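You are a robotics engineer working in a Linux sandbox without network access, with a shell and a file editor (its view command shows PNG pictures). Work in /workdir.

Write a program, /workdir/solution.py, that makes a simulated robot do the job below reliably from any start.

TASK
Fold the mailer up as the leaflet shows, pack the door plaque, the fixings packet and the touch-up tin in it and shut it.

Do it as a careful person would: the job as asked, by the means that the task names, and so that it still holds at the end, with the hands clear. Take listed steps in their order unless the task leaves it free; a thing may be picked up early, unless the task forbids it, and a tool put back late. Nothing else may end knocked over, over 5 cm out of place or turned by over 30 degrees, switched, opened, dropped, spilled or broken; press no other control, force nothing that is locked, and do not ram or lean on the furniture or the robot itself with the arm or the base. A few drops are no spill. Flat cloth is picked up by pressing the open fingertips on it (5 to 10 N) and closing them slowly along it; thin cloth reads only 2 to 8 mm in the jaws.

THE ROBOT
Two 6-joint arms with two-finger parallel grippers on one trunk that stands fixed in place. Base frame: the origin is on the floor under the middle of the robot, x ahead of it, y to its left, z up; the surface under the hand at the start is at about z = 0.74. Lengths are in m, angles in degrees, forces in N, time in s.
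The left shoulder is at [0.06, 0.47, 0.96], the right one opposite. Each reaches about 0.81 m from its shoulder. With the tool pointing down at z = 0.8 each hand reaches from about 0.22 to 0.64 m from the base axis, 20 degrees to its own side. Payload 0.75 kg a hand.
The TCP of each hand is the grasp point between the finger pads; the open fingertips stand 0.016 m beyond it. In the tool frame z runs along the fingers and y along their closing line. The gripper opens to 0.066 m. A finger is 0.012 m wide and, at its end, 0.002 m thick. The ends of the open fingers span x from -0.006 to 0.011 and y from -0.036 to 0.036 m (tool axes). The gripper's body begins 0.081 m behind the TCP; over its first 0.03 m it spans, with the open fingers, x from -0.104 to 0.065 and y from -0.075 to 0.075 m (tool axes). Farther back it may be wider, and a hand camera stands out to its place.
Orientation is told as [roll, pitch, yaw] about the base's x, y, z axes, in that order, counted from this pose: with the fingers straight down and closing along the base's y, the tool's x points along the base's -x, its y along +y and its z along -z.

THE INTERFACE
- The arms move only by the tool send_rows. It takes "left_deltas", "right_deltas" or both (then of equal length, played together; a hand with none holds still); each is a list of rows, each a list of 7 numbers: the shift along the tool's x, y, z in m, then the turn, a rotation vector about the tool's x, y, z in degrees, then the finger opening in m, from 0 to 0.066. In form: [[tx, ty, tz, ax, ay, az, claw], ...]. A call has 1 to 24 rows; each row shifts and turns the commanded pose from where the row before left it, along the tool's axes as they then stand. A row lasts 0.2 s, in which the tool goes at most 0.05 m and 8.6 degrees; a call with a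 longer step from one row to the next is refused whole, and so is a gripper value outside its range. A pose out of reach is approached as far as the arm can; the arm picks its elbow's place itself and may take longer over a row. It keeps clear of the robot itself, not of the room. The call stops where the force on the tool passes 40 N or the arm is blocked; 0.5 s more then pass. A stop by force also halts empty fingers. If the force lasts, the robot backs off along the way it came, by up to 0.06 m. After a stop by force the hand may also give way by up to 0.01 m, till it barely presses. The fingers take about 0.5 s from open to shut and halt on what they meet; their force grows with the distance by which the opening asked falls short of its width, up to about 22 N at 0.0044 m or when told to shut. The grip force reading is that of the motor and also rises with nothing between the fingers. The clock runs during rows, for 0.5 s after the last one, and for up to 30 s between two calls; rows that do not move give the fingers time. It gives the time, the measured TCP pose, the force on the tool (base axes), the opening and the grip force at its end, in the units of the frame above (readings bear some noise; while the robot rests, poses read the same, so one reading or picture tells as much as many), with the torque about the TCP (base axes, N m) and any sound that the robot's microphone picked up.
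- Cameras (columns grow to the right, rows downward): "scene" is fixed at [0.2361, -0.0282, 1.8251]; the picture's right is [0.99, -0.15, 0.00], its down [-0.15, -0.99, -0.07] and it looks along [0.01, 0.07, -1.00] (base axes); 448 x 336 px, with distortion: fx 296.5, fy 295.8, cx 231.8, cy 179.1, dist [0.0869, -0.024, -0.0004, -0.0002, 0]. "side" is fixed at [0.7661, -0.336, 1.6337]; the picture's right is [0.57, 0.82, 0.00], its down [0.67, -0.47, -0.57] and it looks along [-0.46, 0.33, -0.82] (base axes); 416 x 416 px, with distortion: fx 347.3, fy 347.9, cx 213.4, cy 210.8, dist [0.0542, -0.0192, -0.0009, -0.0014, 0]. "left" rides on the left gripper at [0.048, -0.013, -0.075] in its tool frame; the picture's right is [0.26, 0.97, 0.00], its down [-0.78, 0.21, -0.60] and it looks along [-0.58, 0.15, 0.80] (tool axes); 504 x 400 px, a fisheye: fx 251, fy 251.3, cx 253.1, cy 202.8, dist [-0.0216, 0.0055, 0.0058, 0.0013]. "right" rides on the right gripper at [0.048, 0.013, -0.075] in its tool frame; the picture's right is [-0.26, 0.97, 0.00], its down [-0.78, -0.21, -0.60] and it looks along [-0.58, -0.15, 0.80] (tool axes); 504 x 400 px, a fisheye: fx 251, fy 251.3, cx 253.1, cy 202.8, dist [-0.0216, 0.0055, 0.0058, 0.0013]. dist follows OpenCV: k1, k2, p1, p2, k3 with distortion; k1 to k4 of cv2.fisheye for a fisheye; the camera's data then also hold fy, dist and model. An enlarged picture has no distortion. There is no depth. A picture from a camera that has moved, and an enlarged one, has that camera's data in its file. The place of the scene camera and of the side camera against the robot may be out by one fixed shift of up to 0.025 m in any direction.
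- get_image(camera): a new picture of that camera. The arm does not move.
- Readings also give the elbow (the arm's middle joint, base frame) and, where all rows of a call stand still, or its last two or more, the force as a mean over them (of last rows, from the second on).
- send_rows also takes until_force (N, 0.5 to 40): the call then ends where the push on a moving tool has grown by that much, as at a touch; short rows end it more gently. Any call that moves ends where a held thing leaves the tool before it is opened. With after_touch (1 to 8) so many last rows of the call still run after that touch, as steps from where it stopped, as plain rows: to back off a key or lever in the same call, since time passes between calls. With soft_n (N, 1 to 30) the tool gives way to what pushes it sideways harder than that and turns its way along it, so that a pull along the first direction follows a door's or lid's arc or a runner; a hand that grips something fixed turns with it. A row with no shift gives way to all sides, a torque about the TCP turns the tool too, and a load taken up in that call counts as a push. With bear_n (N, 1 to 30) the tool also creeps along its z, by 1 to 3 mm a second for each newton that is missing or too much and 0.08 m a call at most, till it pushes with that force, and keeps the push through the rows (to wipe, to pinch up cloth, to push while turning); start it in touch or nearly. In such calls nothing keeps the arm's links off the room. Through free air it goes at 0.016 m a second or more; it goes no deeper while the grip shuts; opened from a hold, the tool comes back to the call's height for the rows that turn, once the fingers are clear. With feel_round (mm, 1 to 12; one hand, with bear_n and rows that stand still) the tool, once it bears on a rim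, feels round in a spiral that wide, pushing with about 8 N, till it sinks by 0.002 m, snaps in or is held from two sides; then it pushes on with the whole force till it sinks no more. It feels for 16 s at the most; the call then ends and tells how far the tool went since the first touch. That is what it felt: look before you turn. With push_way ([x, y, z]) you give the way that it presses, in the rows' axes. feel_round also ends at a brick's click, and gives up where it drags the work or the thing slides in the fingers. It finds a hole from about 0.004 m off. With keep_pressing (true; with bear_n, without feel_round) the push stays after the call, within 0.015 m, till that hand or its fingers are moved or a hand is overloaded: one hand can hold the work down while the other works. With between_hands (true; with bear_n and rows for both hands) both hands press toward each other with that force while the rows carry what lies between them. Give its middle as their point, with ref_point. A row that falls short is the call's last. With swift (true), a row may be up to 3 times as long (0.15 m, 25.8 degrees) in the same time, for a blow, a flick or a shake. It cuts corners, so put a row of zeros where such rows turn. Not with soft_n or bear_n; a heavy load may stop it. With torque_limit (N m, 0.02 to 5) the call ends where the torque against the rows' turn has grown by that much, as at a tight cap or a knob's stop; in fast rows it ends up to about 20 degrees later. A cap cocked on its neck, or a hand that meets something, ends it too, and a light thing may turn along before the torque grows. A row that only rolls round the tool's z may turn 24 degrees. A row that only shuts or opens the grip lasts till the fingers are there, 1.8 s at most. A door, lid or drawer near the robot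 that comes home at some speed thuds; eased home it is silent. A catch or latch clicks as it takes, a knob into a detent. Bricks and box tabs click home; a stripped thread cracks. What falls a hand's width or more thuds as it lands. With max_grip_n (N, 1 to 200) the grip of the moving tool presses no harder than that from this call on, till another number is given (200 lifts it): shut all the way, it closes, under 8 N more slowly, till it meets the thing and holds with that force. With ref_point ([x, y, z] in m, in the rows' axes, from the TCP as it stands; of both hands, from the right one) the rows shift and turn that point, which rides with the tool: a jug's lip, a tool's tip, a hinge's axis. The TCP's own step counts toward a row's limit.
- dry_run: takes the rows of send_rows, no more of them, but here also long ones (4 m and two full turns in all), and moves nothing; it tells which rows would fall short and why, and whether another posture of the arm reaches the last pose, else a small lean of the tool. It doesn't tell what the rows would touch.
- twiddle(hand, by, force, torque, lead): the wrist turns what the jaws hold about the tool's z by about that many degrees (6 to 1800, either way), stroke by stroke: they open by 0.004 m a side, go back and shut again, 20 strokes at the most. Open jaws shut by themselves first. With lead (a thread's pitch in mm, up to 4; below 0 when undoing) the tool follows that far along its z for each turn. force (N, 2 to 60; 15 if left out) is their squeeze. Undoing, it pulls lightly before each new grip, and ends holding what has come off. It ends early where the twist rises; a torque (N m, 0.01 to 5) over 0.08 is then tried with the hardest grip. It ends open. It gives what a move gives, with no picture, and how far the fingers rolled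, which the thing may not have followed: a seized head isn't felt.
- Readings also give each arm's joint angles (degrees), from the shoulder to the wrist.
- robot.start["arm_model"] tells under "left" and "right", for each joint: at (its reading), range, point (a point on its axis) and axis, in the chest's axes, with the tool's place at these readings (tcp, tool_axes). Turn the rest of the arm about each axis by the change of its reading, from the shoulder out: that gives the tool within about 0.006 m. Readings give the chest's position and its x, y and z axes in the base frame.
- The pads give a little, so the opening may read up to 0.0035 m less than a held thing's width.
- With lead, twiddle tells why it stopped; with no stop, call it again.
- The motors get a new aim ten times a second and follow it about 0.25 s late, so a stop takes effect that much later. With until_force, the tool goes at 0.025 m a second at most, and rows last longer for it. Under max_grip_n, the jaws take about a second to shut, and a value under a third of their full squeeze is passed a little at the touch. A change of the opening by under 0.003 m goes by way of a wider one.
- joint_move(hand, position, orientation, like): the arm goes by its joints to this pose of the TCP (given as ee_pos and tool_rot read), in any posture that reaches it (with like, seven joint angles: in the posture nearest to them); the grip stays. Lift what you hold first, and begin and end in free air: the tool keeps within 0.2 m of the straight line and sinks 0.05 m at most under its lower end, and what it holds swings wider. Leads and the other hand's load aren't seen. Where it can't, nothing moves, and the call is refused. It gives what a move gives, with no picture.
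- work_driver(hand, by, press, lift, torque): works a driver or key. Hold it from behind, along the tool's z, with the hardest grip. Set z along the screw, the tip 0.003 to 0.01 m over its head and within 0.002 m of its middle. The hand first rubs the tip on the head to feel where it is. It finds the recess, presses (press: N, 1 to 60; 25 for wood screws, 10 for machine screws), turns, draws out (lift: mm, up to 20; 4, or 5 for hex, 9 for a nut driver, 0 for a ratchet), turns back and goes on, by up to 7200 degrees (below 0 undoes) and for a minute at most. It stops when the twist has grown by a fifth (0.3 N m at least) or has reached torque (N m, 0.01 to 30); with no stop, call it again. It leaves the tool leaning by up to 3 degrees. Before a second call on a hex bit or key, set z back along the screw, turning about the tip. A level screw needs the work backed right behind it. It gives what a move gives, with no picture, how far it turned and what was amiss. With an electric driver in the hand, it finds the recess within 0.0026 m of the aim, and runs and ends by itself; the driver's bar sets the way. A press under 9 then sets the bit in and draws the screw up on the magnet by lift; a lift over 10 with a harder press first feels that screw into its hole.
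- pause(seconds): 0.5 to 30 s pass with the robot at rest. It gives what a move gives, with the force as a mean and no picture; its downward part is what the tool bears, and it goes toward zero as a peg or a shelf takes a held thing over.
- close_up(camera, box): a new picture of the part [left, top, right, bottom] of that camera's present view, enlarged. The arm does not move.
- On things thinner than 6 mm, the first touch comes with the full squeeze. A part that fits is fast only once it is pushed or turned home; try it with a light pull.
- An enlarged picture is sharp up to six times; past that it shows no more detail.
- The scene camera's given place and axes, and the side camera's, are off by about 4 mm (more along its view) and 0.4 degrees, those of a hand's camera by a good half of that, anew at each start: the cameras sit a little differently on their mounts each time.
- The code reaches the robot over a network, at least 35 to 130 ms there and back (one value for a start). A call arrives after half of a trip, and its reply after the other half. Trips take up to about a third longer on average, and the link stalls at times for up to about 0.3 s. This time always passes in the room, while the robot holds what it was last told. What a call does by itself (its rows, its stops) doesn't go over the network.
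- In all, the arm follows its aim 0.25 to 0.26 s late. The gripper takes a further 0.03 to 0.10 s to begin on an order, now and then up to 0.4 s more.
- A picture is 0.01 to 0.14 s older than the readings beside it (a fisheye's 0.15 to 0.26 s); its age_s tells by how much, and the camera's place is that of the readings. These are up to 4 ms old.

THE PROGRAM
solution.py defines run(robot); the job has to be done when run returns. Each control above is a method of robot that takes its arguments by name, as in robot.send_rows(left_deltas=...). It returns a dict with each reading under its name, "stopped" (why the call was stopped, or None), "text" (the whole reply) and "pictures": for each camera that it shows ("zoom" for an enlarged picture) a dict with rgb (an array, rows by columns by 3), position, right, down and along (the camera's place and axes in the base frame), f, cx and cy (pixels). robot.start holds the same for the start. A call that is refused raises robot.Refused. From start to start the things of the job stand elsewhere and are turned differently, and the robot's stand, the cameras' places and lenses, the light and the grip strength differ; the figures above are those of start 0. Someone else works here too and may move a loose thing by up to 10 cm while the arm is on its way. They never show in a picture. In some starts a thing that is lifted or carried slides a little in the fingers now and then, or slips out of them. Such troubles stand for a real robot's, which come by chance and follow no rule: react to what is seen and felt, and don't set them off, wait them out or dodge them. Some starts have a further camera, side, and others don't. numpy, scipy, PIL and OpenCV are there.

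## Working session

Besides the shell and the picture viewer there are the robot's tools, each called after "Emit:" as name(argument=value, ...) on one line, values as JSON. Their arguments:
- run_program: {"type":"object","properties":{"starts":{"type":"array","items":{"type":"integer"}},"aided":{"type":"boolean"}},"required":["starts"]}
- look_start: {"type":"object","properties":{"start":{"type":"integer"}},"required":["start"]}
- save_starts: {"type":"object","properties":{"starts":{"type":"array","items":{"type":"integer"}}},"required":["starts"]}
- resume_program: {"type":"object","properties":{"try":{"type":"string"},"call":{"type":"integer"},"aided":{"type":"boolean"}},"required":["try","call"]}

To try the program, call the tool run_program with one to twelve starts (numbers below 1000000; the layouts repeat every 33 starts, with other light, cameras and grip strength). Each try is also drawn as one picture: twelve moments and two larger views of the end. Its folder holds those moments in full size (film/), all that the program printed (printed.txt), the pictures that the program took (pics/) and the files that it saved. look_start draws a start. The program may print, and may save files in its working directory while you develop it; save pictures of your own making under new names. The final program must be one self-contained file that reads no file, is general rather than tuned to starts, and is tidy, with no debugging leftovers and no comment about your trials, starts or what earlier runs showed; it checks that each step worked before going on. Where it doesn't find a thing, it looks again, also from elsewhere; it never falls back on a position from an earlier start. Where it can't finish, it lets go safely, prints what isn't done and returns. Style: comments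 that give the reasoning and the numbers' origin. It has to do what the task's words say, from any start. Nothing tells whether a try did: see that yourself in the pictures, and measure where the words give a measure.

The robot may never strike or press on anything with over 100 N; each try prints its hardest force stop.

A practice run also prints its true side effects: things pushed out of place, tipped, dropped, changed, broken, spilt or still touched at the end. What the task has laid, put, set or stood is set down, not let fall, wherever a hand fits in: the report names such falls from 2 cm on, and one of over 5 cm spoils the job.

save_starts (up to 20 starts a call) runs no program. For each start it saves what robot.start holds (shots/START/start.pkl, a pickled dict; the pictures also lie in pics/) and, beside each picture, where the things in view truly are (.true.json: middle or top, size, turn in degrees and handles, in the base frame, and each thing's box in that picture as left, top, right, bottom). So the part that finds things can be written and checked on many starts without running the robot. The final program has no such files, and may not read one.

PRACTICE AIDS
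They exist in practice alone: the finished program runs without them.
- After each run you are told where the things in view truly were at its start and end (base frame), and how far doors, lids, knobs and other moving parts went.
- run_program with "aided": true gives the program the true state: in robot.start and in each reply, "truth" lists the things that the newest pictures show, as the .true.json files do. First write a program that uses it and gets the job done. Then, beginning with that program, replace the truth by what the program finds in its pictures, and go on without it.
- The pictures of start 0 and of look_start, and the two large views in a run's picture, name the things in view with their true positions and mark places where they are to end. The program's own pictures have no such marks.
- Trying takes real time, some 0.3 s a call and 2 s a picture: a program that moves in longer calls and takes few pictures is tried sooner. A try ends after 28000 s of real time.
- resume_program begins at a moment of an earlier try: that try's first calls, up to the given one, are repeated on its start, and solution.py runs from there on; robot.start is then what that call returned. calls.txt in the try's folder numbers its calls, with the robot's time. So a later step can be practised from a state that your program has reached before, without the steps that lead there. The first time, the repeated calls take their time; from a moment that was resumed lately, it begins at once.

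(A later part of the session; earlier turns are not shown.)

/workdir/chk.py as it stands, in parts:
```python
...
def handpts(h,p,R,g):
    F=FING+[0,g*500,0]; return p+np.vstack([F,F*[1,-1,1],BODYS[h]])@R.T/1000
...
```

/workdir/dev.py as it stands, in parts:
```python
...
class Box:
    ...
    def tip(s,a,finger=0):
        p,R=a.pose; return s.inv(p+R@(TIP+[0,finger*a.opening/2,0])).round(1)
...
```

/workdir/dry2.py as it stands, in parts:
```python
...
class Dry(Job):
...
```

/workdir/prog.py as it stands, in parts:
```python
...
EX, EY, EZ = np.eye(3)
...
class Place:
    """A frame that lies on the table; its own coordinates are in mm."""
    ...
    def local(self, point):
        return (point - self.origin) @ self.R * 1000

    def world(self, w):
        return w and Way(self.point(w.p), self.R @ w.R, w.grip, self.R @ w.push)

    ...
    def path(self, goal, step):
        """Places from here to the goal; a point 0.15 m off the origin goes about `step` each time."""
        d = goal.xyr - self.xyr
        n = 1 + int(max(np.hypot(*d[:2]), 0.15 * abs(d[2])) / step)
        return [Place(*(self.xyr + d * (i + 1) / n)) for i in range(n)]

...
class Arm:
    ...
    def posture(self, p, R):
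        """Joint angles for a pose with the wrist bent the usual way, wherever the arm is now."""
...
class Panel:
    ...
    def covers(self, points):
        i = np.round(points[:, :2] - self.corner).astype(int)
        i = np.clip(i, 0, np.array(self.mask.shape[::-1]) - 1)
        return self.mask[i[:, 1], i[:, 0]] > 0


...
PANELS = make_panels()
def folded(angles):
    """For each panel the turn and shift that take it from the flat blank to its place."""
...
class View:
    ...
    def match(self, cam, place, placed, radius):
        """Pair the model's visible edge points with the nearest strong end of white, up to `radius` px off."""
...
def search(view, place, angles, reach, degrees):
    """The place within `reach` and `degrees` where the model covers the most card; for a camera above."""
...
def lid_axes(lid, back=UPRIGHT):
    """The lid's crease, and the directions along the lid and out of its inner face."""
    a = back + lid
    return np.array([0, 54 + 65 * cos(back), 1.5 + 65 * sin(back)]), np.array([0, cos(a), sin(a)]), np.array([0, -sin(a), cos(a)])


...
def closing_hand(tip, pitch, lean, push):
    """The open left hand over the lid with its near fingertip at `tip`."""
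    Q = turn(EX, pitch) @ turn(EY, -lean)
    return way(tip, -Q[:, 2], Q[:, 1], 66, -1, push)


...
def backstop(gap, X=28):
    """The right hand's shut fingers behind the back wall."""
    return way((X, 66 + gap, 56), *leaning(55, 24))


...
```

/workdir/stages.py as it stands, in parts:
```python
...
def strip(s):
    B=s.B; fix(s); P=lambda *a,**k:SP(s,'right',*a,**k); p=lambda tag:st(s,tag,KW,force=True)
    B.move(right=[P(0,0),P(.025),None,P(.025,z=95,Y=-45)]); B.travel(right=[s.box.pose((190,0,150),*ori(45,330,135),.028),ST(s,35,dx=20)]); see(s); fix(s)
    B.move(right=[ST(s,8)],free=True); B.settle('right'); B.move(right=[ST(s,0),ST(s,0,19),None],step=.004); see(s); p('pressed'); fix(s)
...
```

```bash
cd /workdir; cat > /tmp/g2.py <<'E'
import re,sys
# usage: run function hand keys [from to]
run,fn,hand,keys=sys.argv[1:5]; a,b=(int(sys.argv[5]),int(sys.argv[6])) if len(sys.argv)>5 else (0,999)
out=[]
for l in open(f'/workdir/runs/{run}/log.txt'):
    if not re.search(fn,l): continue
    if l.startswith(('#','   >>','==','FAILED')): out.append(l.strip()[:170]); continue
    m=re.match(r'\s+\w+:(\d+) (\d+)s',l)
    if not m: continue
    o=m[1][-3:]
    for h in hand:
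        x=re.search(h+r'\[([^]]*)\] e(\[[^]]*\]) g([\d.]+) F(\[[^]]*\])',l)
        o+=' '+h+','.join(f'{float(v):.0f}' for v in x[1].split())+' e'+x[2][1:-1]+(' g'+x[3] if 'g' in keys.split() else '')+(' F'+x[4][1:-1] if 'F' in keys.split() else '')
    for k in keys.split():
        x=re.search(r'\s'+k+r'=(-?[\d.]+)',l)
        if x: o+=f' {k[:3]}{float(x[1]):.0f}'
    x=re.search(r' (t\d+)? ?\[(-?\d+,-?\d+)\](-?\d+)\.\d$',l.rstrip())
    if x: o+=f' {x[1] or ""} @{x[2]},{x[3]}'
    out.append(o)
print('\n'.join(out[a:b]))
E
for s in 87 91 92 89; do echo == $s; python3 /tmp/g2.py 112_start$s tuck_in L "F lid tuck front back" 6 19; done
```

```text
== 87
815 L21,-16,143 e-3,4,-3 F17,11,-1 lid47 tuc69 fro88 bac84  @367,-1,-90
820 L20,-17,123 e-4,5,-2 F3,1,8 lid54 tuc88 fro88 bac84  @367,-1,-91
820 L23,-16,110 e-1,3,2 F2,-1,8 lid60 tuc98 fro88 bac84  @367,-2,-90
820 L25,-21,98 e1,1,2 F4,0,7 lid63 tuc100 fro88 bac84  @367,-2,-90
820 L25,-22,90 e1,2,4 F-1,-1,9 lid61 tuc99 fro88 bac84  @367,-2,-90
826 L28,-8,110 e4,12,29 F-19,-11,24 lid50 tuc98 fro88 bac84 t4 @369,-6,-90
>> tuck_in:1827 680.2 ['stopped in row 5 (left hand): the force on the tool passed its limit at 40 N (the readings are from after the ']
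827 L30,1,121 e4,28,46 F10,8,2 lid40 tuc101 fro88 bac84 t3 @369,-6,-90
>> tuck_in:1827 681.8 ['stopped in row 5 (left hand): the force on the tool passed its limit at 40 N (the readings are from after the ']
827 L30,2,126 e5,30,51 F11,11,2 lid27 tuc103 fro88 bac88 t1 @369,-7,-90
>> tuck_in:1827 683.2 ['stopped in row 3 (left hand): the force on the tool passed its limit at 40 N (the readings are from after the ']
827 L31,-3,130 e5,26,55 F1,2,1 lid20 tuc102 fro88 bac90  @363,-7,-90
811 L0,-0,190 e-1,-1,-1 F10,7,-6 lid28 tuc59 bac83  @372,4,-88
== 91
815 L22,-16,146 e-2,3,-1 F10,7,3 lid44 tuc72 fro87 bac84  @365,-1,-89
820 L21,-18,124 e-3,4,0 F4,1,7 lid52 tuc87 fro87 bac84  @366,0,-89
820 L23,-17,109 e-1,2,0 F2,1,8 lid59 tuc97 fro87 bac84  @367,-1,-89
820 L25,-20,98 e1,1,2 F2,1,6 lid65 tuc98 fro87 bac84  @367,-1,-89
820 L25,-22,89 e1,1,3 F2,0,6 lid64 tuc100 fro87 bac84  @367,-1,-89
826 L27,-9,107 e3,11,27 F-19,-13,25 lid55 tuc98 fro87 bac83 t4 @369,-4,-90
>> tuck_in:1827 650.4 ['stopped in row 5 (left hand): the force on the tool passed its limit at 40 N (the readings are from after the ']
827 L28,1,120 e3,28,44 F10,10,3 lid45 tuc100 fro87 bac83 t5 @369,-4,-90
>> tuck_in:1827 651.9 ['stopped in row 5 (left hand): the force on the tool passed its limit at 40 N (the readings are from after the ']
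827 L29,0,127 e3,29,52 F11,13,2 lid30 tuc102 fro87 bac88 t1 @368,-5,-90
827 L24,-29,81 e-1,2,6 F-14,-9,15 lid86 tuc37 fro87 bac90  @366,-2,-90
829 L24,-29,81 e-1,2,6 F-11,-7,15 lid86 tuc35 fro87 bac90  @366,-2,-90
830 L22,-31,94 e-2,0,1 F-1,0,-8 lid72 tuc46 fro87 bac90  @364,-1,-90
== 92
815 L23,-18,144 e-1,2,-3 F2,3,7 lid45 tuc70 fro88 bac84  @364,-5,-87
820 L22,-18,124 e-3,4,-1 F2,2,9 lid52 tuc85 fro88 bac84  @367,-4,-88
820 L23,-18,110 e-1,2,1 F2,0,8 lid59 tuc93 fro88 bac84  @367,-5,-88
820 L25,-20,97 e1,1,1 F1,0,6 lid65 tuc94 fro88 bac84  @368,-6,-87
820 L27,-24,90 e2,0,4 F1,-1,8 lid66 tuc95 fro88 bac84  @368,-6,-87
826 L28,-19,91 e4,1,11 F-9,-9,15 lid67 tuc90 fro84 bac84  @368,-6,-87
>> tuck_in:1827 685.9 ['stopped in row 8 (left hand): the force on the tool passed its limit at 40 N (the readings are from after the ']
827 L28,-13,102 e3,18,27 F7,8,2 lid67 tuc64 fro83 bac84  @368,-6,-87
827 L24,-24,78 e0,7,3 F0,3,19 lid94 tuc8 fro84 bac84  @365,-3,-88
829 L24,-24,77 e0,7,2 F0,2,16 lid95 tuc-2 fro84 bac84  @365,-3,-88
830 L25,-30,97 e1,2,4 F3,3,-8 lid77 tuc20 fro84 bac84  @360,-4,-89
831 L-123,-31,200 e3,0,7 F12,12,-1 lid56 tuc21 bac84  @360,-4,-89
832 L-180,-0,261 e0,-1,6 F9,13,3 lid56 tuc21  @360,-4,-89
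== 89
815 L21,-16,140 e-3,3,-6 F5,3,7 lid46 tuc74 fro87 bac83  @370,2,-88
820 L19,-17,122 e-5,5,-3 F5,1,8 lid54 tuc86 fro87 bac83  @372,3,-88
820 L22,-16,110 e-2,3,1 F3,0,8 lid59 tuc95 fro87 bac83  @373,1,-88
820 L24,-21,98 e0,0,1 F-2,-1,4 lid65 tuc94 fro87 bac84  @373,1,-87
820 L26,-24,90 e2,0,4 F3,0,6 lid66 tuc94 fro87 bac84  @373,1,-87
826 L28,-19,91 e4,1,10 F-10,-10,16 lid68 tuc88 fro83 bac83  @374,1,-87
827 L27,-15,102 e2,16,27 F-19,-10,32 lid68 tuc87 fro83 bac83  @374,1,-87
829 L27,-14,102 e3,17,27 F-15,-6,33 lid69 tuc86 fro83 bac83  @374,1,-87
830 L24,-26,99 e0,5,6 F-3,-2,-6 lid74 tuc54 fro83 bac83  @364,2,-89
831 L-125,-31,196 e1,0,3 F10,9,-2 lid42 tuc54 bac83  @360,4,-89
832 L-181,-1,259 e-1,-1,4 F9,13,3 lid42 tuc54  @360,4,-89
#56 tuck_in:1832 685s moved[-4,-9,-1] err[ 0.1 -0.6 -0.1] tuck=54(+1) lid=42(-0) sh0.43/56@99,80 sh0.39/136@42,54 sh0.42/143@41,55
810 L22,-15,179 e-1,-1,0 F-13,-9,1 lid42 tuc54 bac83  @360,4,-89
```

```bash
cd /workdir; for s in 86 90 95 77 70; do echo == $s; python3 /tmp/g2.py 112_start$s tuck_in L "F lid tuck front" 4 19 | grep -E "^(82[069]|#)" | head -8; done; grep -n "tuck\|wing" src/p2_sight.py | head; for s in 87 91 92 89 86 90 95 77 70; do grep tuck_in runs/112_start$s/log.txt | grep ":1820" | sed -n 4p | grep -oE "(Rw|Lw)=[-0-9.]+" | tr '\n' ' '; echo; done
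```

```text
== 86
820 L22,-15,120 e-1,7,-4 F1,0,7 lid52 tuc92 fro84  @363,-3,-87
820 L26,-16,110 e2,3,1 F1,0,7 lid55 tuc98 fro84  @365,-4,-86
820 L26,-20,97 e2,1,1 F2,0,7 lid61 tuc98 fro84  @365,-4,-86
820 L26,-23,85 e2,0,-1 F-1,0,6 lid67 tuc98 fro84  @365,-4,-86
826 L20,-20,70 e-4,0,-10 F-9,-6,6 lid87 tuc88 fro84  @365,-4,-86
829 L19,-23,73 e-5,9,-2 F-12,-4,22 lid99 tuc79 fro83  @362,-3,-86
#57 tuck_in:1832 642s moved[0,-4,0] err[-0.6 -0.6 -0. ] Ri=92(+6) sh0.64/120@91,82 sh0.46/25@52,48 sh0.43/-2@25,49
== 90
820 L22,-18,121 e-2,4,-4 F2,0,7 lid53 tuc90 fro87  @354,0,-83
820 L24,-20,111 e0,0,2 F2,0,8 lid58 tuc94 fro87  @355,0,-83
820 L24,-22,98 e0,0,2 F1,0,6 lid65 tuc96 fro87  @355,0,-83
820 L24,-22,88 e0,1,2 F2,-1,6 lid64 tuc100 fro87  @355,0,-83
826 L20,-21,74 e-4,0,-7 F-11,-5,6 lid84 tuc90 fro86  @358,-2,-83
829 L19,-24,73 e-5,8,-2 F-15,-4,22 lid99 tuc79 fro84  @355,-1,-83
#54 tuck_in:1832 678s moved[1,1,0] err[ 0.1 -0.4 -0.1]  sh0.59/122@94,80 sh0.47/30@51,48 sh0.42/4@32,52
== 95
820 L22,-17,124 e-2,5,-1 F4,3,8 lid51 tuc86 fro88  @372,-1,-90
820 L23,-17,110 e-1,2,1 F3,0,6 lid58 tuc93 fro88  @374,-2,-89
820 L25,-19,97 e1,2,1 F3,0,6 lid65 tuc94 fro88  @374,-2,-89
820 L26,-23,89 e2,0,3 F2,0,6 lid66 tuc94 fro88  @374,-2,-89
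826 L27,-19,90 e3,1,10 F-11,-10,15 lid68 tuc88 fro83  @374,-2,-89
829 L27,-17,102 e2,14,26 F-15,-7,32 lid68 tuc86 fro83  @374,-2,-89
#52 tuck_in:1832 619s moved[-4,-9,-2] err[ 0.4 -1.5  0.1] tuck=56(+0) lid=43(+1) sh0.69/87@97,80 sh0.67/204@44,56 sh0.67/204@44,56
== 77
820 L20,-19,121 e-4,3,-4 F6,-1,8 lid55 tuc84 fro86  @360,0,-86
820 L23,-17,111 e-1,2,2 F2,-1,8 lid58 tuc95 fro86  @360,0,-85
820 L24,-20,97 e0,1,0 F2,-1,6 lid65 tuc96 fro86  @360,0,-85
820 L27,-23,88 e2,1,2 F2,0,5 lid70 tuc94 fro86  @360,-1,-85
826 L21,-18,74 e-2,2,-7 F-11,-5,6 lid84 tuc90 fro85  @360,0,-85
829 L20,-21,75 e-4,10,0 F-14,-3,21 lid99 tuc80 fro84  @357,1,-85
#65 tuck_in:1832 732s moved[-1,-2,0] err[ 0.3 -0.5  0. ] Rt=88(-5) Li=92(+6) Ri=91(+7) sh0.36/132@91,82 sh0.37/50@58,48 sh0.26/7@38,54
== 70
820 L20,-18,121 e-4,4,-3 F3,2,8 lid54 tuc85 fro87  @373,0,-89
820 L23,-18,111 e-1,2,2 F2,0,8 lid58 tuc94 fro87  @373,0,-89
820 L24,-21,97 e-1,0,1 F3,-1,6 lid66 tuc95 fro87  @373,-1,-89
820 L24,-24,87 e0,-1,1 F4,0,5 lid68 tuc95 fro87  @374,-1,-89
826 L20,-20,75 e-3,1,-5 F-11,-7,6 lid82 tuc92 fro87  @373,0,-89
829 L19,-24,74 e-5,8,-1 F-15,-5,20 lid99 tuc79 fro85  @369,0,-89
#54 tuck_in:1832 693s moved[-1,-1,0] err[ 0.2 -0.7 -0. ]  sh0.28/89@92,81 sh0.33/10@65,49 sh0.28/5@60,55
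36:    tuck = [(77, 223.6)] + [(55 + 22 * cos(a), 260 + 22 * sin(a)) for a in (0, 22, 45, 67, 90)]
42:        "tuck": Panel("lid", (0, 223.6), (1, 0), both(tuck)),
46:    wing = [(82, 122), (90, 122.3), (96.5, 124.8), (109.3, 132.6), (118.6, 141), (128.3, 152.5),
55:                ("wing", "lid", wing)):
Rw=91.3 Lw=93.6 
Rw=92.7 Lw=93.7 
Rw=91.7 Lw=93.2 
Rw=91.8 Lw=92.7 
Rw=93.7 Lw=94.8 
Rw=95.5 Lw=94 
Rw=91.3 Lw=93.4 
Rw=92.4 Lw=97.1 
Rw=93.2 Lw=93.6 
```

```bash
cd /workdir; cat /tmp/e5.py; sed -n 1,60p /tmp/e4.py; ls tools /tmp/*.py | tr '\n' ' '
```

```text
import sys; sys.path.insert(0,'/workdir')
from dry2 import *
P=Place(.37,0,-np.pi/2); j=Dry()
for lid,tuck,pitch,lean in((24,42,4,44),(30,43,4,44),(32,47,4,44),(36,52,4,41),(36,61,8,36),(45,68,14,32),(49,76,18,30)):
    w=on_tuck(lid,tuck,pitch,lean); far=w.p+w.R@(1000*TIP+[0,33,0]); h,al,inw=lid_axes(lid); c=h+104.7*al
    g=P.world(w); W=P.local(chk.handpts('left',g.p,g.R,g.grip)); near=w.p+w.R@(1000*TIP+[0,-33,0])
    pl=folded(dict(back=84,lid=lid,tuck=tuck)); out=[]
    for k in('lid','tuck'):
        R,t=pl[k]; L=(W-t)@R; ok=PANELS[k].covers(L)&(np.linalg.norm(W-near,axis=1)>15); out.append(np.abs(L[ok,2]).min(initial=99)-1.5)
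    print(lid,tuck,far,c,np.array(out),np.degrees(j.arm['left'].posture(g.p,g.R)))
for h in HANDS:
    g=P.world(watching(h)); print(np.degrees(j.arm[h].posture(g.p,g.R)))
    a=j.arm[h]; c=a.camera(a.mounted(chk.START['pictures'][h]),a.posture(g.p,g.R)); print(P.local(c['position']),project(c,P.point([[0,0,100],[-77,-40,170],[77,-40,170],[93,60,0],[77,110,200]])))
import sys; sys.path.insert(0,'/workdir')
from dry2 import *
j=Dry(); j.thr=-99; j.stand_back(); j.place=Place(.33,.05,-1.4); j.drag_blank(); j.body.error=lambda h:np.zeros(3); j.white={'left':0,'right':0}
j.WALL_SPOT=(0.388,0.005,-97)
j.items=dict(zip(ITEMS,[Place(.298,.356,.4),Place(.5,-.358,2.6),Place(.384,-.418,0)]))
for n in 'pry_wing lift_back pinch_back carry_forward crease_front raise_front left_side hand_over right_side crease_tuck right_wing left_wing pack_items shut_lid stand_back'.split():
    j.thr=3; j.card=n in('left_wing','pack_items','shut_lid'); j.angle.update(front=82) if n=='left_side' else 0; print('--',n); getattr(j,n)()
/tmp/a.py /tmp/c1.py /tmp/c2.py /tmp/c3.py /tmp/d.py /tmp/d10.py /tmp/d11.py /tmp/d2.py /tmp/d3.py /tmp/d4.py /tmp/d5.py /tmp/d6.py /tmp/d7.py /tmp/d8.py /tmp/d9.py /tmp/e.py /tmp/e1.py /tmp/e2.py /tmp/e3.py /tmp/e4.py /tmp/e5.py /tmp/ed1.py /tmp/ed10.py /tmp/ed9.py /tmp/f.py /tmp/f1.py /tmp/f2.py /tmp/g1.py /tmp/g2.py /tmp/i1.py /tmp/i2.py /tmp/i3.py /tmp/i4.py /tmp/i5.py /tmp/it.py /tmp/ov.py /tmp/prog_old.py /tmp/s.py /tmp/s1.py /tmp/s2.py /tmp/s3.py /tmp/s4.py /tmp/t.py /tmp/t1.py /tmp/t2.py /tmp/v1.py /tmp/x1.py  tools: build.sh calfit.py errmodel.py errmodel2.py fingerfit.py geo.py go.sh items.py looks.py mont.py rect.py sol.sh stiff.py stiff2.py summ.py top.py 
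```

```bash
cd /workdir; cat dry2.py; grep -n "def handpts" -B3 -A32 chk.py; python3 /tmp/e5.py | head -7
```

```text
"""dry run of the program's steps: clearances along every move"""
import sys,pickle,inspect,os; sys.path.insert(0,'/workdir'); os.environ['OPENBLAS_NUM_THREADS']='1'
import chk, prog
from prog import *
from scipy.spatial import cKDTree
np.set_printoptions(precision=0,suppress=True,linewidth=200)
OLD={'front':'front','back':'back','lid':'lid','tuck':'tuck'}
for h,n in(('left','L'),('right','R')):
    for a,b in(('outer','outer'),('top','top'),('inner','inner'),('back ear','earB'),('front ear','earF'),('wing','wing')): OLD[f'{h} {a}']=b+n
class OB:
    def __init__(s,p): s.o,s.R=p.origin,p.R
class Dry(Job):
    thr=4; card=False
    def __init__(s,start=chk.START):
        Job.__init__(s,type('R',(),dict(start=start))()); B=s.body; s.low=[]; s.rows=0; s.calls=0; s.looks=0; s.snaps=[]
        B.pause=lambda t:None; B.settle=lambda *h:None; B.send=s.send
    def send(s,plan,free=False):
        worst={}; n=len(next(iter(plan.values()))); s.rows+=n; s.calls+=1+(n-1)//24; s.body.clicks+=1; ang={OLD[k]:v for k,v in s.angle.items()}
        for i in range(n):
            P={}; M={}
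            for h in plan:
                a=s.arm[h]; a.sense=np.clip(a.sense+(plan[h][i][0]-a.goal_q)/np.radians(.3),-1,1); a.goal_q,a.grip,a.push=plan[h][i]; a.q=a.goal_q; a.opening=max(a.grip,.002)
            for h,a in s.arm.items():
                g=a.goal; W=chk.handpts(h,g.p,g.R,g.grip); P[h]=W*1000
                if h in plan:
                    m,_=chk.margins(OB(s.place),h,g[:3],[ang] if s.card else [],skip=('floor',)); d=np.degrees(a.goal_q); m.pop('ftable')
                    m.update(shoulder=(66-d[1])*2,elbow=d[2]-35,wrist=min(abs(d[4])-8,120-d[4])*2,roll=172-abs(d[5]),leaf=(0.6-(W[:,0]-.3*(W[:,2]-TABLE))[W[:,1]>-.25].max(initial=0))*1000)
                    J=a.nominal(a.goal_q)[2]; Fr=np.linalg.solve(J@J.T+1e-4*np.eye(6),J@(-a.sense*[.5,3.4,3.7,.3,.3,.05]))[3:]-a.push; m['force']=42-np.linalg.norm(Fr)
                    M.update({h[0].upper()+k:v for k,v in m.items()}); s.low.append(W[W[:,2]<TABLE+.022][::5])
            M['hands']=cKDTree(P['left']).query(P['right'])[0].min()-8
            for k,v in M.items():
                if v<worst.get(k,(s.thr,))[0]: worst[k]=(v,i)
        O=s.place.point(np.vstack(outlines(folded(s.angle)))); s.low.append(O[O[:,2]<TABLE+.02])
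        f=[x for x in inspect.stack() if x.filename.endswith('prog.py') and x.function not in('move','travel','<lambda>')]
        if worst: print(f'{f[0].function}:{f[0].lineno} n={n}' if f else '',' '.join(f'{k}={v:.0f}@{i}' for k,(v,i) in sorted(worst.items(),key=lambda kv:kv[1])[:7]))
    def look(s,changed=None,**k): s.looks+=1; s.angle=dict(s.angle,**{k:a for k,(a,_) in (changed or {}).items()})
    def look_widely(s,*a): s.looks+=1
    def holds(s,i): return True
    def view(s,*a,**k): pass
    def spot_item(s,i,*a,**k): return s.items[i],1
    def snap(s):
        s.snaps.append(({h:s.place.local(chk.handpts(h,*a.goal[:3])) for h,a in s.arm.items()},{OLD[k]:v for k,v in s.angle.items()}))
    def look_at_lid(s,*g):
        s.travel({h:[watching(h)] for h in HANDS}); s.angle.update(lid=g[0][0],tuck=g[0][1])
        if len(g)==3 and g[0][0]==300: s.card=False
21-    return np.vstack([boxpts((-20,20),(-73,73),(-105,-72),7),boxpts((42,65),(s*13-14,s*13+14),(-95,-64),7),boxpts((20,55),(-10,10),(-120,-95),9),
22-      boxpts((-104,-55),(-23,23),(-135,-84),8),boxpts((-60,-20),(-20,20),(-150,-110),9),boxpts((-30,30),(-38,38),(-200,-105),10)])
23-BODYS={h:BODY(h) for h in HANDS}
24:def handpts(h,p,R,g):
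25-    F=FING+[0,g*500,0]; return p+np.vstack([F,F*[1,-1,1],BODYS[h]])@R.T/1000
26-TIPMASK=np.r_[FING[:,2]>12,FING[:,2]>12,np.zeros(len(BODYS['left']),bool)]
27-DM={}
28-for k,p in PANELS.items():
29-    lo=p['poly'].min(0)-40; n=((p['poly'].max(0)+40-lo)*2).astype(int); im=np.full(n[::-1],255,np.uint8); cv2.fillPoly(im,[np.round((p['poly']-lo)*2).astype(np.int32)],0)
30-    DM[k]=(lo,n-1,cv2.distanceTransform(im,cv2.DIST_L2,5)/2)
31-FC={}
32-def paneldist(P,ang):
33-    """P in box frame mm -> {panel: clearance of each point}"""
34-    out={}; key=tuple(sorted(ang.items()))
35-    if key not in FC: FC[key]=fold(ang)
36-    if ang.get('nose'): P=(P-[0,-54,1.5])@rot([np.radians(ang['nose']),0,0])+[0,-54,1.5]
37-    if ang.get('pitch'): P=(P-[0,54,1.5])@rot([-np.radians(ang['pitch']),0,0])+[0,54,1.5]
38-    for k,M in FC[key].items():
39-        Q=(P-([0,0,1.5]+M[:3,3]))@M[:3,:3]; lo,n,D=DM[k]; i=np.clip((Q[:,:2]-lo)*2+.5,0,n).astype(int)
40-        out[k]=np.hypot(D[i[:,1],i[:,0]],np.maximum(np.abs(Q[:,2])-1.5,0))
41-    return out
42-START=pickle.load(open('/workdir/shots/27/start.pkl','rb'))
43-ARMS={h:Arm(h,START) for h in HANDS}
44-def check(box,ang,tag='',near=8,q0=None,**poses):
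45-    s=f'{tag:10s}'; P={}
46-    for h,(p,R,g,*_) in poses.items():
47-        a=ARMS[h]; q=a.q
48-        p0,R0,_=a.fk(q); dr=rotvec(R0.T@R)
49-        for t in np.linspace(0,1,8)[1:]:
50-            if q is not None: q=a.ik(p0+(p-p0)*t,R0@rot(dr*t),q)
51-        s+=f' {h[0].upper()}:'+('NOIK' if q is None else str(np.degrees(q).round().astype(int).tolist()).replace(' ','')+('LIM' if np.any(q<a.limits[:,0]+.05)|np.any(q>a.limits[:,1]-.05) else ''))
52-        W=handpts(h,p,R,g); P[h]=(W-box.o)@box.R*1000
53-        s+=f' lowbody{P[h][2*len(FING):,2].min():.0f}'
54-        for k,d in paneldist(P[h],ang).items():
55-            m=d[~TIPMASK].min()
56-            if m<near and not (k=='floor' and m>3): s+=f' {k}={m:.0f}'
24 42 [ 23.  54. 199.] [  0.  28. 166.] [98.  2.] [ 47.  27.  83.  42.  40. -70.]
30 43 [ 23.  41. 190.] [  0.  18. 162.] [98.  3.] [ 48.  26.  87.  44.  38. -72.]
32 47 [ 23.  36. 184.] [  0.  15. 160.] [98.  4.] [ 49.  26.  88.  45.  37. -73.]
36 52 [ 24.  28. 173.] [  0.   8. 157.] [24.  6.] [ 50.  27.  88.  40.  36. -68.]
36 61 [ 24.  26. 170.] [  0.   8. 157.] [20.  8.] [ 53.  27.  87.  27.  35. -58.]
45 68 [ 24.  13. 154.] [  0.  -5. 148.] [16. 10.] [ 57.  27.  91.  13.  30. -47.]
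49 76 [ 24.   9. 144.] [  0. -11. 143.] [13. 10.] [ 59.  27.  92.   3.  26. -38.]
```

```bash
cd /workdir; cat > /tmp/e6.py <<'E'
import sys; sys.path.insert(0,'/workdir')
from dry2 import *
P=Place(.367,0,-np.pi/2); j=Dry()
def astride(lid,tuck,r,lean,X=20,grip=66):
    (hinge,along,inl),(_,onward,inward)=lid_axes(lid),lid_axes(lid+tuck)
    near=hinge+X*EX+104.7*along+r*onward-2*inward
    h=(near-hinge)@inl+2
    far=near-h*inl-np.sqrt(grip**2-h*h)*along
    d=far-near; pitch=np.degrees(np.arctan2(d[2],d[1]))
    w=closing_hand(near,pitch,lean,(0,0,0)); corner=4.7*w.R[:,0]*np.sign(w.R[:,0]@inward)
    return w._replace(p=w.p-corner),pitch,near,far
b=P.world(backstop(0)); B=P.local(chk.handpts('right',b.p,b.R,b.grip)); T=cKDTree(B)
for lean in (10,18,25):
  for lid,tuck,r in((32,48,40),(40,60,40),(48,78,40),(55,92,40),(60,100,40),(66,100,40),(72,99,40),(78,95,34),(84,90,26)):
    w,pitch,near,far=astride(lid,tuck,r,lean); g=P.world(w); W=P.local(chk.handpts('left',g.p,g.R,g.grip))
    pl=folded(dict(back=84,lid=lid,tuck=tuck)); out=[]
    for k in('lid','tuck'):
        R,t=pl[k]; L=(W-t)@R; ok=PANELS[k].covers(L)&(np.linalg.norm(W-near,axis=1)>15)&(np.linalg.norm(W-far,axis=1)>15); out.append(np.abs(L[ok,2]).min(initial=99)-1.5)
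    q=j.arm['left'].posture(g.p,g.R); h,al,_=lid_axes(lid); tip=h+104.7*al+58.4*lid_axes(lid+tuck)[1]
    print(lean,lid,tuck,round(pitch),near[1:],far[1:],'tip',tip[1:],np.array(out),round(T.query(W)[0].min()),q is not None and np.degrees(q))
print(np.degrees(j.arm['left'].limits).T)
E
python3 /tmp/e6.py; sed -n 14,20p chk.py
```

```text
10 32 48 -37 [-23. 173.] [ 30. 134.] tip [-41. 176.] [12. 12.] 3 False
10 40 60 -23 [-38. 152.] [ 23. 126.] tip [-56. 149.] [11. 12.] 8 False
10 48 78 -10 [-45. 126.] [ 20. 114.] tip [-60. 115.] [11. 10.] 14 [ 54.  50.  46.  14.  81. -37.]
10 55 92 -1 [-45. 105.] [ 21. 103.] tip [-55.  89.] [11.  9.] 20 [ 57.  46.  57.   7.  70. -35.]
10 60 100 3 [-43.  93.] [23. 96.] tip [-50.  75.] [11.  7.] 23 [ 58.  45.  62.   3.  64. -33.]
10 66 100 9 [-45.  82.] [20. 92.] tip [-50.  64.] [11.  7.] 28 [ 61.  42.  68.  -4.  57. -29.]
10 72 99 15 [-47.  71.] [17. 88.] tip [-50.  52.] [11.  7.] 36 [ 63.  41.  73. -11.  51. -22.]
10 78 95 15 [-48.  66.] [15. 83.] tip [-52.  42.] [11.  7.] 38 [ 63.  42.  73. -11.  50. -22.]
10 84 90 13 [-49.  63.] [15. 78.] tip [-54.  31.] [12.  7.] 37 [ 62.  42.  72.  -9.  51. -24.]
18 32 48 -37 [-23. 173.] [ 30. 134.] tip [-41. 176.] [13. 13.] 10 False
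18 40 60 -23 [-38. 152.] [ 23. 126.] tip [-56. 149.] [12. 13.] 19 [ 48.  53.  41.  29.  87. -40.]
18 48 78 -10 [-45. 126.] [ 20. 114.] tip [-60. 115.] [12. 12.] 25 [ 53.  44.  60.  20.  69. -42.]
18 55 92 -1 [-45. 105.] [ 21. 103.] tip [-55.  89.] [12. 10.] 31 [ 55.  41.  68.  13.  58. -41.]
18 60 100 3 [-43.  93.] [23. 96.] tip [-50.  75.] [12.  8.] 34 [ 57.  40.  72.   9.  52. -39.]
18 66 100 9 [-45.  82.] [20. 92.] tip [-50.  64.] [12.  8.] 39 [ 59.  38.  77.   2.  45. -34.]
18 72 99 15 [-47.  71.] [17. 88.] tip [-50.  52.] [12.  8.] 46 [ 61.  37.  82.  -7.  38. -27.]
18 78 95 15 [-48.  66.] [15. 83.] tip [-52.  42.] [12.  8.] 46 [ 61.  37.  82.  -6.  38. -27.]
18 84 90 13 [-49.  63.] [15. 78.] tip [-54.  31.] [13.  7.] 45 [ 61.  38.  81.  -3.  39. -29.]
25 32 48 -37 [-23. 173.] [ 30. 134.] tip [-41. 176.] [12. 13.] 19 [ 43.  61.  30.  43.  96. -36.]
25 40 60 -23 [-38. 152.] [ 23. 126.] tip [-56. 149.] [12. 12.] 31 [ 47.  47.  54.  34.  77. -45.]
25 48 78 -10 [-45. 126.] [ 20. 114.] tip [-60. 115.] [11. 11.] 36 [ 51.  40.  69.  27.  60. -48.]
25 55 92 -1 [-45. 105.] [ 21. 103.] tip [-55.  89.] [11.  9.] 41 [ 54.  37.  76.  21.  49. -48.]
25 60 100 3 [-43.  93.] [23. 96.] tip [-50.  75.] [11.  8.] 44 [ 55.  37.  80.  17.  43. -46.]
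25 66 100 9 [-45.  82.] [20. 92.] tip [-50.  64.] [11.  8.] 45 [ 57.  35.  84.  11.  35. -42.]
25 72 99 15 [-47.  71.] [17. 88.] tip [-50.  52.] [11.  8.] 47 [ 59.  34.  88.   1.  28. -35.]
25 78 95 15 [-48.  66.] [15. 83.] tip [-52.  42.] [12.  8.] 47 [ 60.  35.  89.   1.  28. -35.]
25 84 90 13 [-49.  63.] [15. 78.] tip [-54.  31.] [13.  7.] 46 [ 59.  36.  88.   5.  29. -38.]
[[-175. -104.    2. -175. -105. -175.]
 [ 175.   70.  178.  175.  126.  175.]]
        for t in np.linspace(-1,1,7): P+=[[cx+t*w,yi,16.3-h],[cx+t*wo,yo,16.3-h]]
        for s in(1,-1):
            for t in(.33,.66): P.append([cx+s*(w+(wo-w)*t),yi+(yo-yi)*t,16.3-h])
    return np.array(P)
FING=finger()
def BODY(h):
    s=-1 if h=='left' else 1
```

```bash
cd /workdir; grep -hE "^#.*tuck_in" runs/11[12]_start*/log.txt | cut -c1-200 | sed -E 's/(Rt|Ri|Li|Lt|Rw|Lw)=[-0-9+()]+ //g; s/^#[0-9]+ tuck_in:[0-9]+ [0-9]+s //' ; grep -E "^#.*tuck_in" runs/112_start92/log.txt | cut -c1-200; sed -n '/^def track/,/^def locate_camera/p' src/p2_sight.py
```

```text
moved[-1,9,-8] err[ 0.8 -7.1  0. ] sh0.48/-36@84,75 sh0.51/22@60,46 sh0.36/-75@22,52
moved[-8,12,-8] err[ 1.  -5.3 -0. ] sh0.52/-29@82,72 sh0.53/36@60,45 sh0.34/-73@21,54
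moved[-4,11,-4] err[ 1.3 -7.4 -0.1] sh0.52/-11@91,68 sh0.63/58@59,44 sh0.63/81@62,44
moved[-8,13,-7] err[ 1.3 -8.9 -0.1] sh0.51/-32@84,68 sh0.63/57@63,45 sh0.62/54@63,44
moved[-7,14,-7] err[ 1.1 -8.8  0. ] sh0.39/-20@82,66 sh0.50/57@64,44 sh0.51/59@63,44
moved[-1,-1,0] err[ 0.5 -0.7 -0.3] sh0.39/95@96,82 sh0.35/21@51,54 sh0.30/5@23,53
moved[-2,0,0] err[ 0.3 -0.7  0. ]  sh0.36/75@96,82 sh0.37/17@53,56 sh0.30/7@45,52
moved[7,15,-6] err[ 0.5 -0.9 -0. ]  sh0.44/-16@94,82 sh0.33/-17@30,56 sh0.28/-38@24,52
moved[-1,0,0] err[ 1.6 -1.2  0.1]  sh0.38/84@106,82 sh0.37/23@51,54 sh0.24/-16@30,53
moved[-1,-1,0] err[ 0.2 -0.7 -0. ]  sh0.28/89@92,81 sh0.33/10@65,49 sh0.28/5@60,55
moved[-1,-2,0] err[ 0.3 -0.5  0. ] sh0.36/132@91,82 sh0.37/50@58,48 sh0.26/7@38,54
moved[0,-4,0] err[-0.6 -0.6 -0. ] sh0.64/120@91,82 sh0.46/25@52,48 sh0.43/-2@25,49
moved[-5,6,2] err[ 0.5 -1.2  0.2] tuck=59(+1) lid=28(+0) sh0.27/12@98,80 sh0.35/124@28,60 sh0.36/117@27,60
moved[-5,6,-1] err[ 0.8 -2.8  0.1] tuck=59(-0) lid=28(+2) sh0.22/-23@102,80 sh0.31/102@30,59 sh0.32/107@30,59
moved[0,3,-2] err[ 0.6 -6.  -0.1] tuck=47(+1) lid=54(+5) sh0.51/69@62,62 sh0.54/108@60,47 sh0.54/117@59,48
moved[-1,7,-2] err[ 0.5 -8.9 -0.1] tuck=47(+2) lid=54(+8) sh0.56/136@62,50 sh0.55/119@61,48 sh0.54/116@61,48
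moved[0,7,-3] err[ 0.3 -9.8 -0. ] tuck=47(+3) lid=54(+8) sh0.61/125@63,50 sh0.52/98@62,48 sh0.53/102@62,48
moved[-4,-9,-1] err[ 0.1 -0.6 -0.1] tuck=54(+1) lid=42(-0) sh0.43/56@99,80 sh0.39/136@42,54 sh0.42/143@41,55
moved[0,-2,0] err[ 0.2 -0.4  0.1]  sh0.35/76@92,82 sh0.33/11@58,48 sh0.24/-33@38,53
moved[1,1,0] err[ 0.1 -0.4 -0.1]  sh0.59/122@94,80 sh0.47/30@51,48 sh0.42/4@32,52
moved[0,-1,-1] err[ 0.4 -8.2 -0. ] tuck=47(+1) lid=52(+7) sh0.49/8@89,77 sh0.61/130@58,47 sh0.63/142@58,47
moved[-2,8,-3] err[ 0.5 -9.7 -0. ] tuck=46(+0) lid=53(+8) sh0.60/82@64,60 sh0.59/124@61,47 sh0.59/124@61,47
moved[-2,7,-3] err[ 0.5 -9.5 -0. ] tuck=46(+1) lid=54(+8) sh0.56/80@64,58 sh0.60/118@62,47 sh0.61/123@61,47
moved[-1,9,-2] err[  0.4 -10.5  -0. ] tuck=46(+4) lid=54(+9) sh0.56/129@63,50 sh0.57/111@62,47 sh0.56/111@61,47
moved[0,10,-2] err[  0.5 -10.6  -0.1] tuck=46(+4) lid=54(+9) sh0.49/126@63,50 sh0.48/101@62,47 sh0.52/110@61,47
moved[-1,-3,-1] err[-0.2 -1.1  0.1] tuck=21(+5) lid=56(-1) sh0.69/180@58,72 sh0.64/209@56,25 sh0.66/201@55,28
moved[-2,2,0] err[ 0.2 -1.4  0.1] tuck=-1(+78) lid=61(+32) sh0.43/91@93,77 sh0.52/79@50,43 sh0.52/84@50,50
moved[-4,-9,-2] err[ 0.4 -1.5  0.1] tuck=56(+0) lid=43(+1) sh0.69/87@97,80 sh0.67/204@44,56 sh0.67/204@44,56
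moved[-1,-2,0] err[ 0.8 -0.  -0. ] sh0.61/134@100,80 sh0.49/45@55,48 sh0.45/29@32,54
#63 tuck_in:1832 698s moved[-1,-3,-1] err[-0.2 -1.1  0.1] Rt=90(-7) tuck=21(+5) lid=56(-1) Li=93(+5) sh0.69/180@58,72 sh0.64/209@56,25 sh0.66/201@55,28
#64 tuck_in:1832 727s moved[-2,2,0] err[ 0.2 -1.4  0.1] tuck=-1(+78) Rt=90(-7) lid=61(+32) Li=93(+5) sh0.43/91@93,77 sh0.52/79@50,43 sh0.52/84@50,50
def track(views, place, angles, doubts, loose, sought=None):
    """Fit the mailer's place (in doubt by `loose` m) and its angles (by 2.5 degrees, unless `doubts` says more)."""
    hinges, angles = list(angles), dict(angles)
    n = 3 + len(hinges)
    spread = np.concatenate([[loose, loose, loose / 0.15], [doubts.get(k, 2.5) for k in hinges]] + [v.doubt for v in views])

    def mailer(x):
        return Place(*(place.xyr + x[:3])), {k: angles[k] + d for k, d in zip(hinges, x[3:])}

    def state(x):
        return ([nudged(v.cam, x[n + 6 * i:n + 6 * i + 6]) for i, v in enumerate(views)], *mailer(x))

    def overlap(x):
        at, bent = mailer(x)
        polygons = [at.point(p) for p in outlines(folded(bent))]
        return sum(v.overlap(v.cam, polygons) for v in views) - 12 * np.sum((x / spread[:n]) ** 2)

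    x = np.r_[climb(overlap, np.zeros(n), spread[:n])[0], np.zeros(6 * len(views))]
    x = fit_edges(views, state, x, spread, (8, 6, 4, 3))[0]
    if sought:      # a fold that failed is far from its expected angle, where no fit would find it: try them all
        cams, at, bent = state(x)
        offsets = np.arange(-24 - angles[sought], 40, 3)
        scores = [edge_score(views, cams, at, dict(bent, **{sought: angles[sought] + d})) for d in offsets]
        angles[sought] += offsets[np.argmax(scores + 4 * np.exp(-(offsets / doubts[sought] / 2) ** 2))]
        x[3 + hinges.index(sought)] = 0
    x, _, seen = fit_edges(views, state, x, spread, (3, 2))
    return Fit(*mailer(x), len(seen[0][0]) / max(len(seen[0][1]), 60), sum(len(good) - 0.3 * len(in_view) for good, in_view in seen))


# ------------------------------------------------------------------------------------ calibration

def locate_camera(view, blank, about):
```

```bash
cd /workdir; for s in 98 85 87 92 89 70 86; do echo == $s; grep -E "^#" runs/112_start$s/log.txt | grep -B2 -m1 crease_tuck | cut -c1-150; done; grep -h ">>" runs/112_start*/log.txt | grep -v "click" | awk '{print $2}' | sort | uniq -c | sort -rn | head
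```

```text
== 98
#32 click_side:1682 371s moved[0,-5,0] err[-0.3  5.1  0.1] Ri=101(-3) Rt=79(+4) sh0.70/52
#33 slide:1706 376s moved[-1,-2,-1] err[-0.2  6.4  0.3]  sh0.74/73
#34 crease_tuck:1736 399s moved[-2,-9,0] err[0.3 1.8 0.1] back=83(+2) front=91(-2) lid=-7(-2) tuck=0(+1) sh0.63/94@-9,1
== 85
#34 click_side:1682 366s moved[0,-4,0] err[-0.5  5.5  0.1] Ri=100(-2) Rt=79(+4) sh0.55/40
#35 slide:1706 372s moved[0,-6,-3] err[-0.2  6.   0.1]  sh0.55/47
#36 crease_tuck:1736 395s moved[0,-8,0] err[-0.3  0.6 -0. ] front=91(-3) back=83(+1) lid=-7(-1) tuck=-0(+1) sh0.61/82@-8,0
== 87
#34 click_side:1682 405s moved[0,-4,0] err[-0.2  5.5  0.1] Ri=100(-2) sh0.74/74
#35 slide:1706 411s moved[-2,-2,0] err[ 0.1  5.7 -0.2]  sh0.69/76
#36 crease_tuck:1736 434s moved[0,-7,0] err[0.9 5.6 0.2] Rw=-1(+2) front=91(-5) lid=-24(+2) tuck=52(-3) sh0.46/70@-22,50
== 92
#42 click_side:1682 413s moved[0,0,0] err[-0.7  0.4  0.2] Ri=99(-1) Rt=80(+3) front=91(-6) sh0.66/53
#43 slide:1706 418s moved[1,-1,-1] err[-0.4 -0.1  0. ]  sh0.76/83
#44 crease_tuck:1736 439s moved[-1,-2,-1] err[-0.1  0.3  0.1] front=91(-1) lid=-19(-1) tuck=40(+1) sh0.62/115@-20,41
== 89
#35 click_side:1682 405s moved[0,-3,0] err[-0.1  5.8  0. ] Ri=99(-1) Rt=80(+3) sh0.54/30
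#36 slide:1706 410s moved[0,-9,-3] err[ 0.3  6.1 -0.1]  sh0.54/43
#37 crease_tuck:1736 432s moved[0,-6,0] err[0.5 2.7 0.3] front=91(-3) back=83(+2) lid=-26(-2) tuck=53(+1) sh0.50/81@-27,53
== 70
#34 click_side:1682 413s moved[-1,-3,0] err[-0.1  1.6 -0.1] Ri=100(-2) Rt=80(+4) sh0.70/85
#35 slide:1706 419s moved[2,-1,-1] err[-0.5  2.7 -0. ]  sh0.71/67
#36 crease_tuck:1736 442s moved[0,-4,0] err[-0.2 -0.2 -0.1] lid=-21(-0) tuck=42(+0) sh0.58/89@-21,42
== 86
#37 click_side:1682 376s moved[0,0,0] err[-0.4 -0.1  0. ] Ri=99(-1) Rt=81(+2) sh0.70/61
#38 slide:1706 382s moved[3,-3,-2] err[-0.6  0.1 -0.1]  sh0.69/64
#39 crease_tuck:1736 402s moved[-1,-3,-1] err[-0.1  0.1  0. ] lid=-22(+0) tuck=49(-1) sh0.64/127@-21,48
     13 roll_side:1658
      9 tuck_in:1827
      2 drag_blank:1480
      1 fold_wing:1748
      1 fold_ear:1621
```

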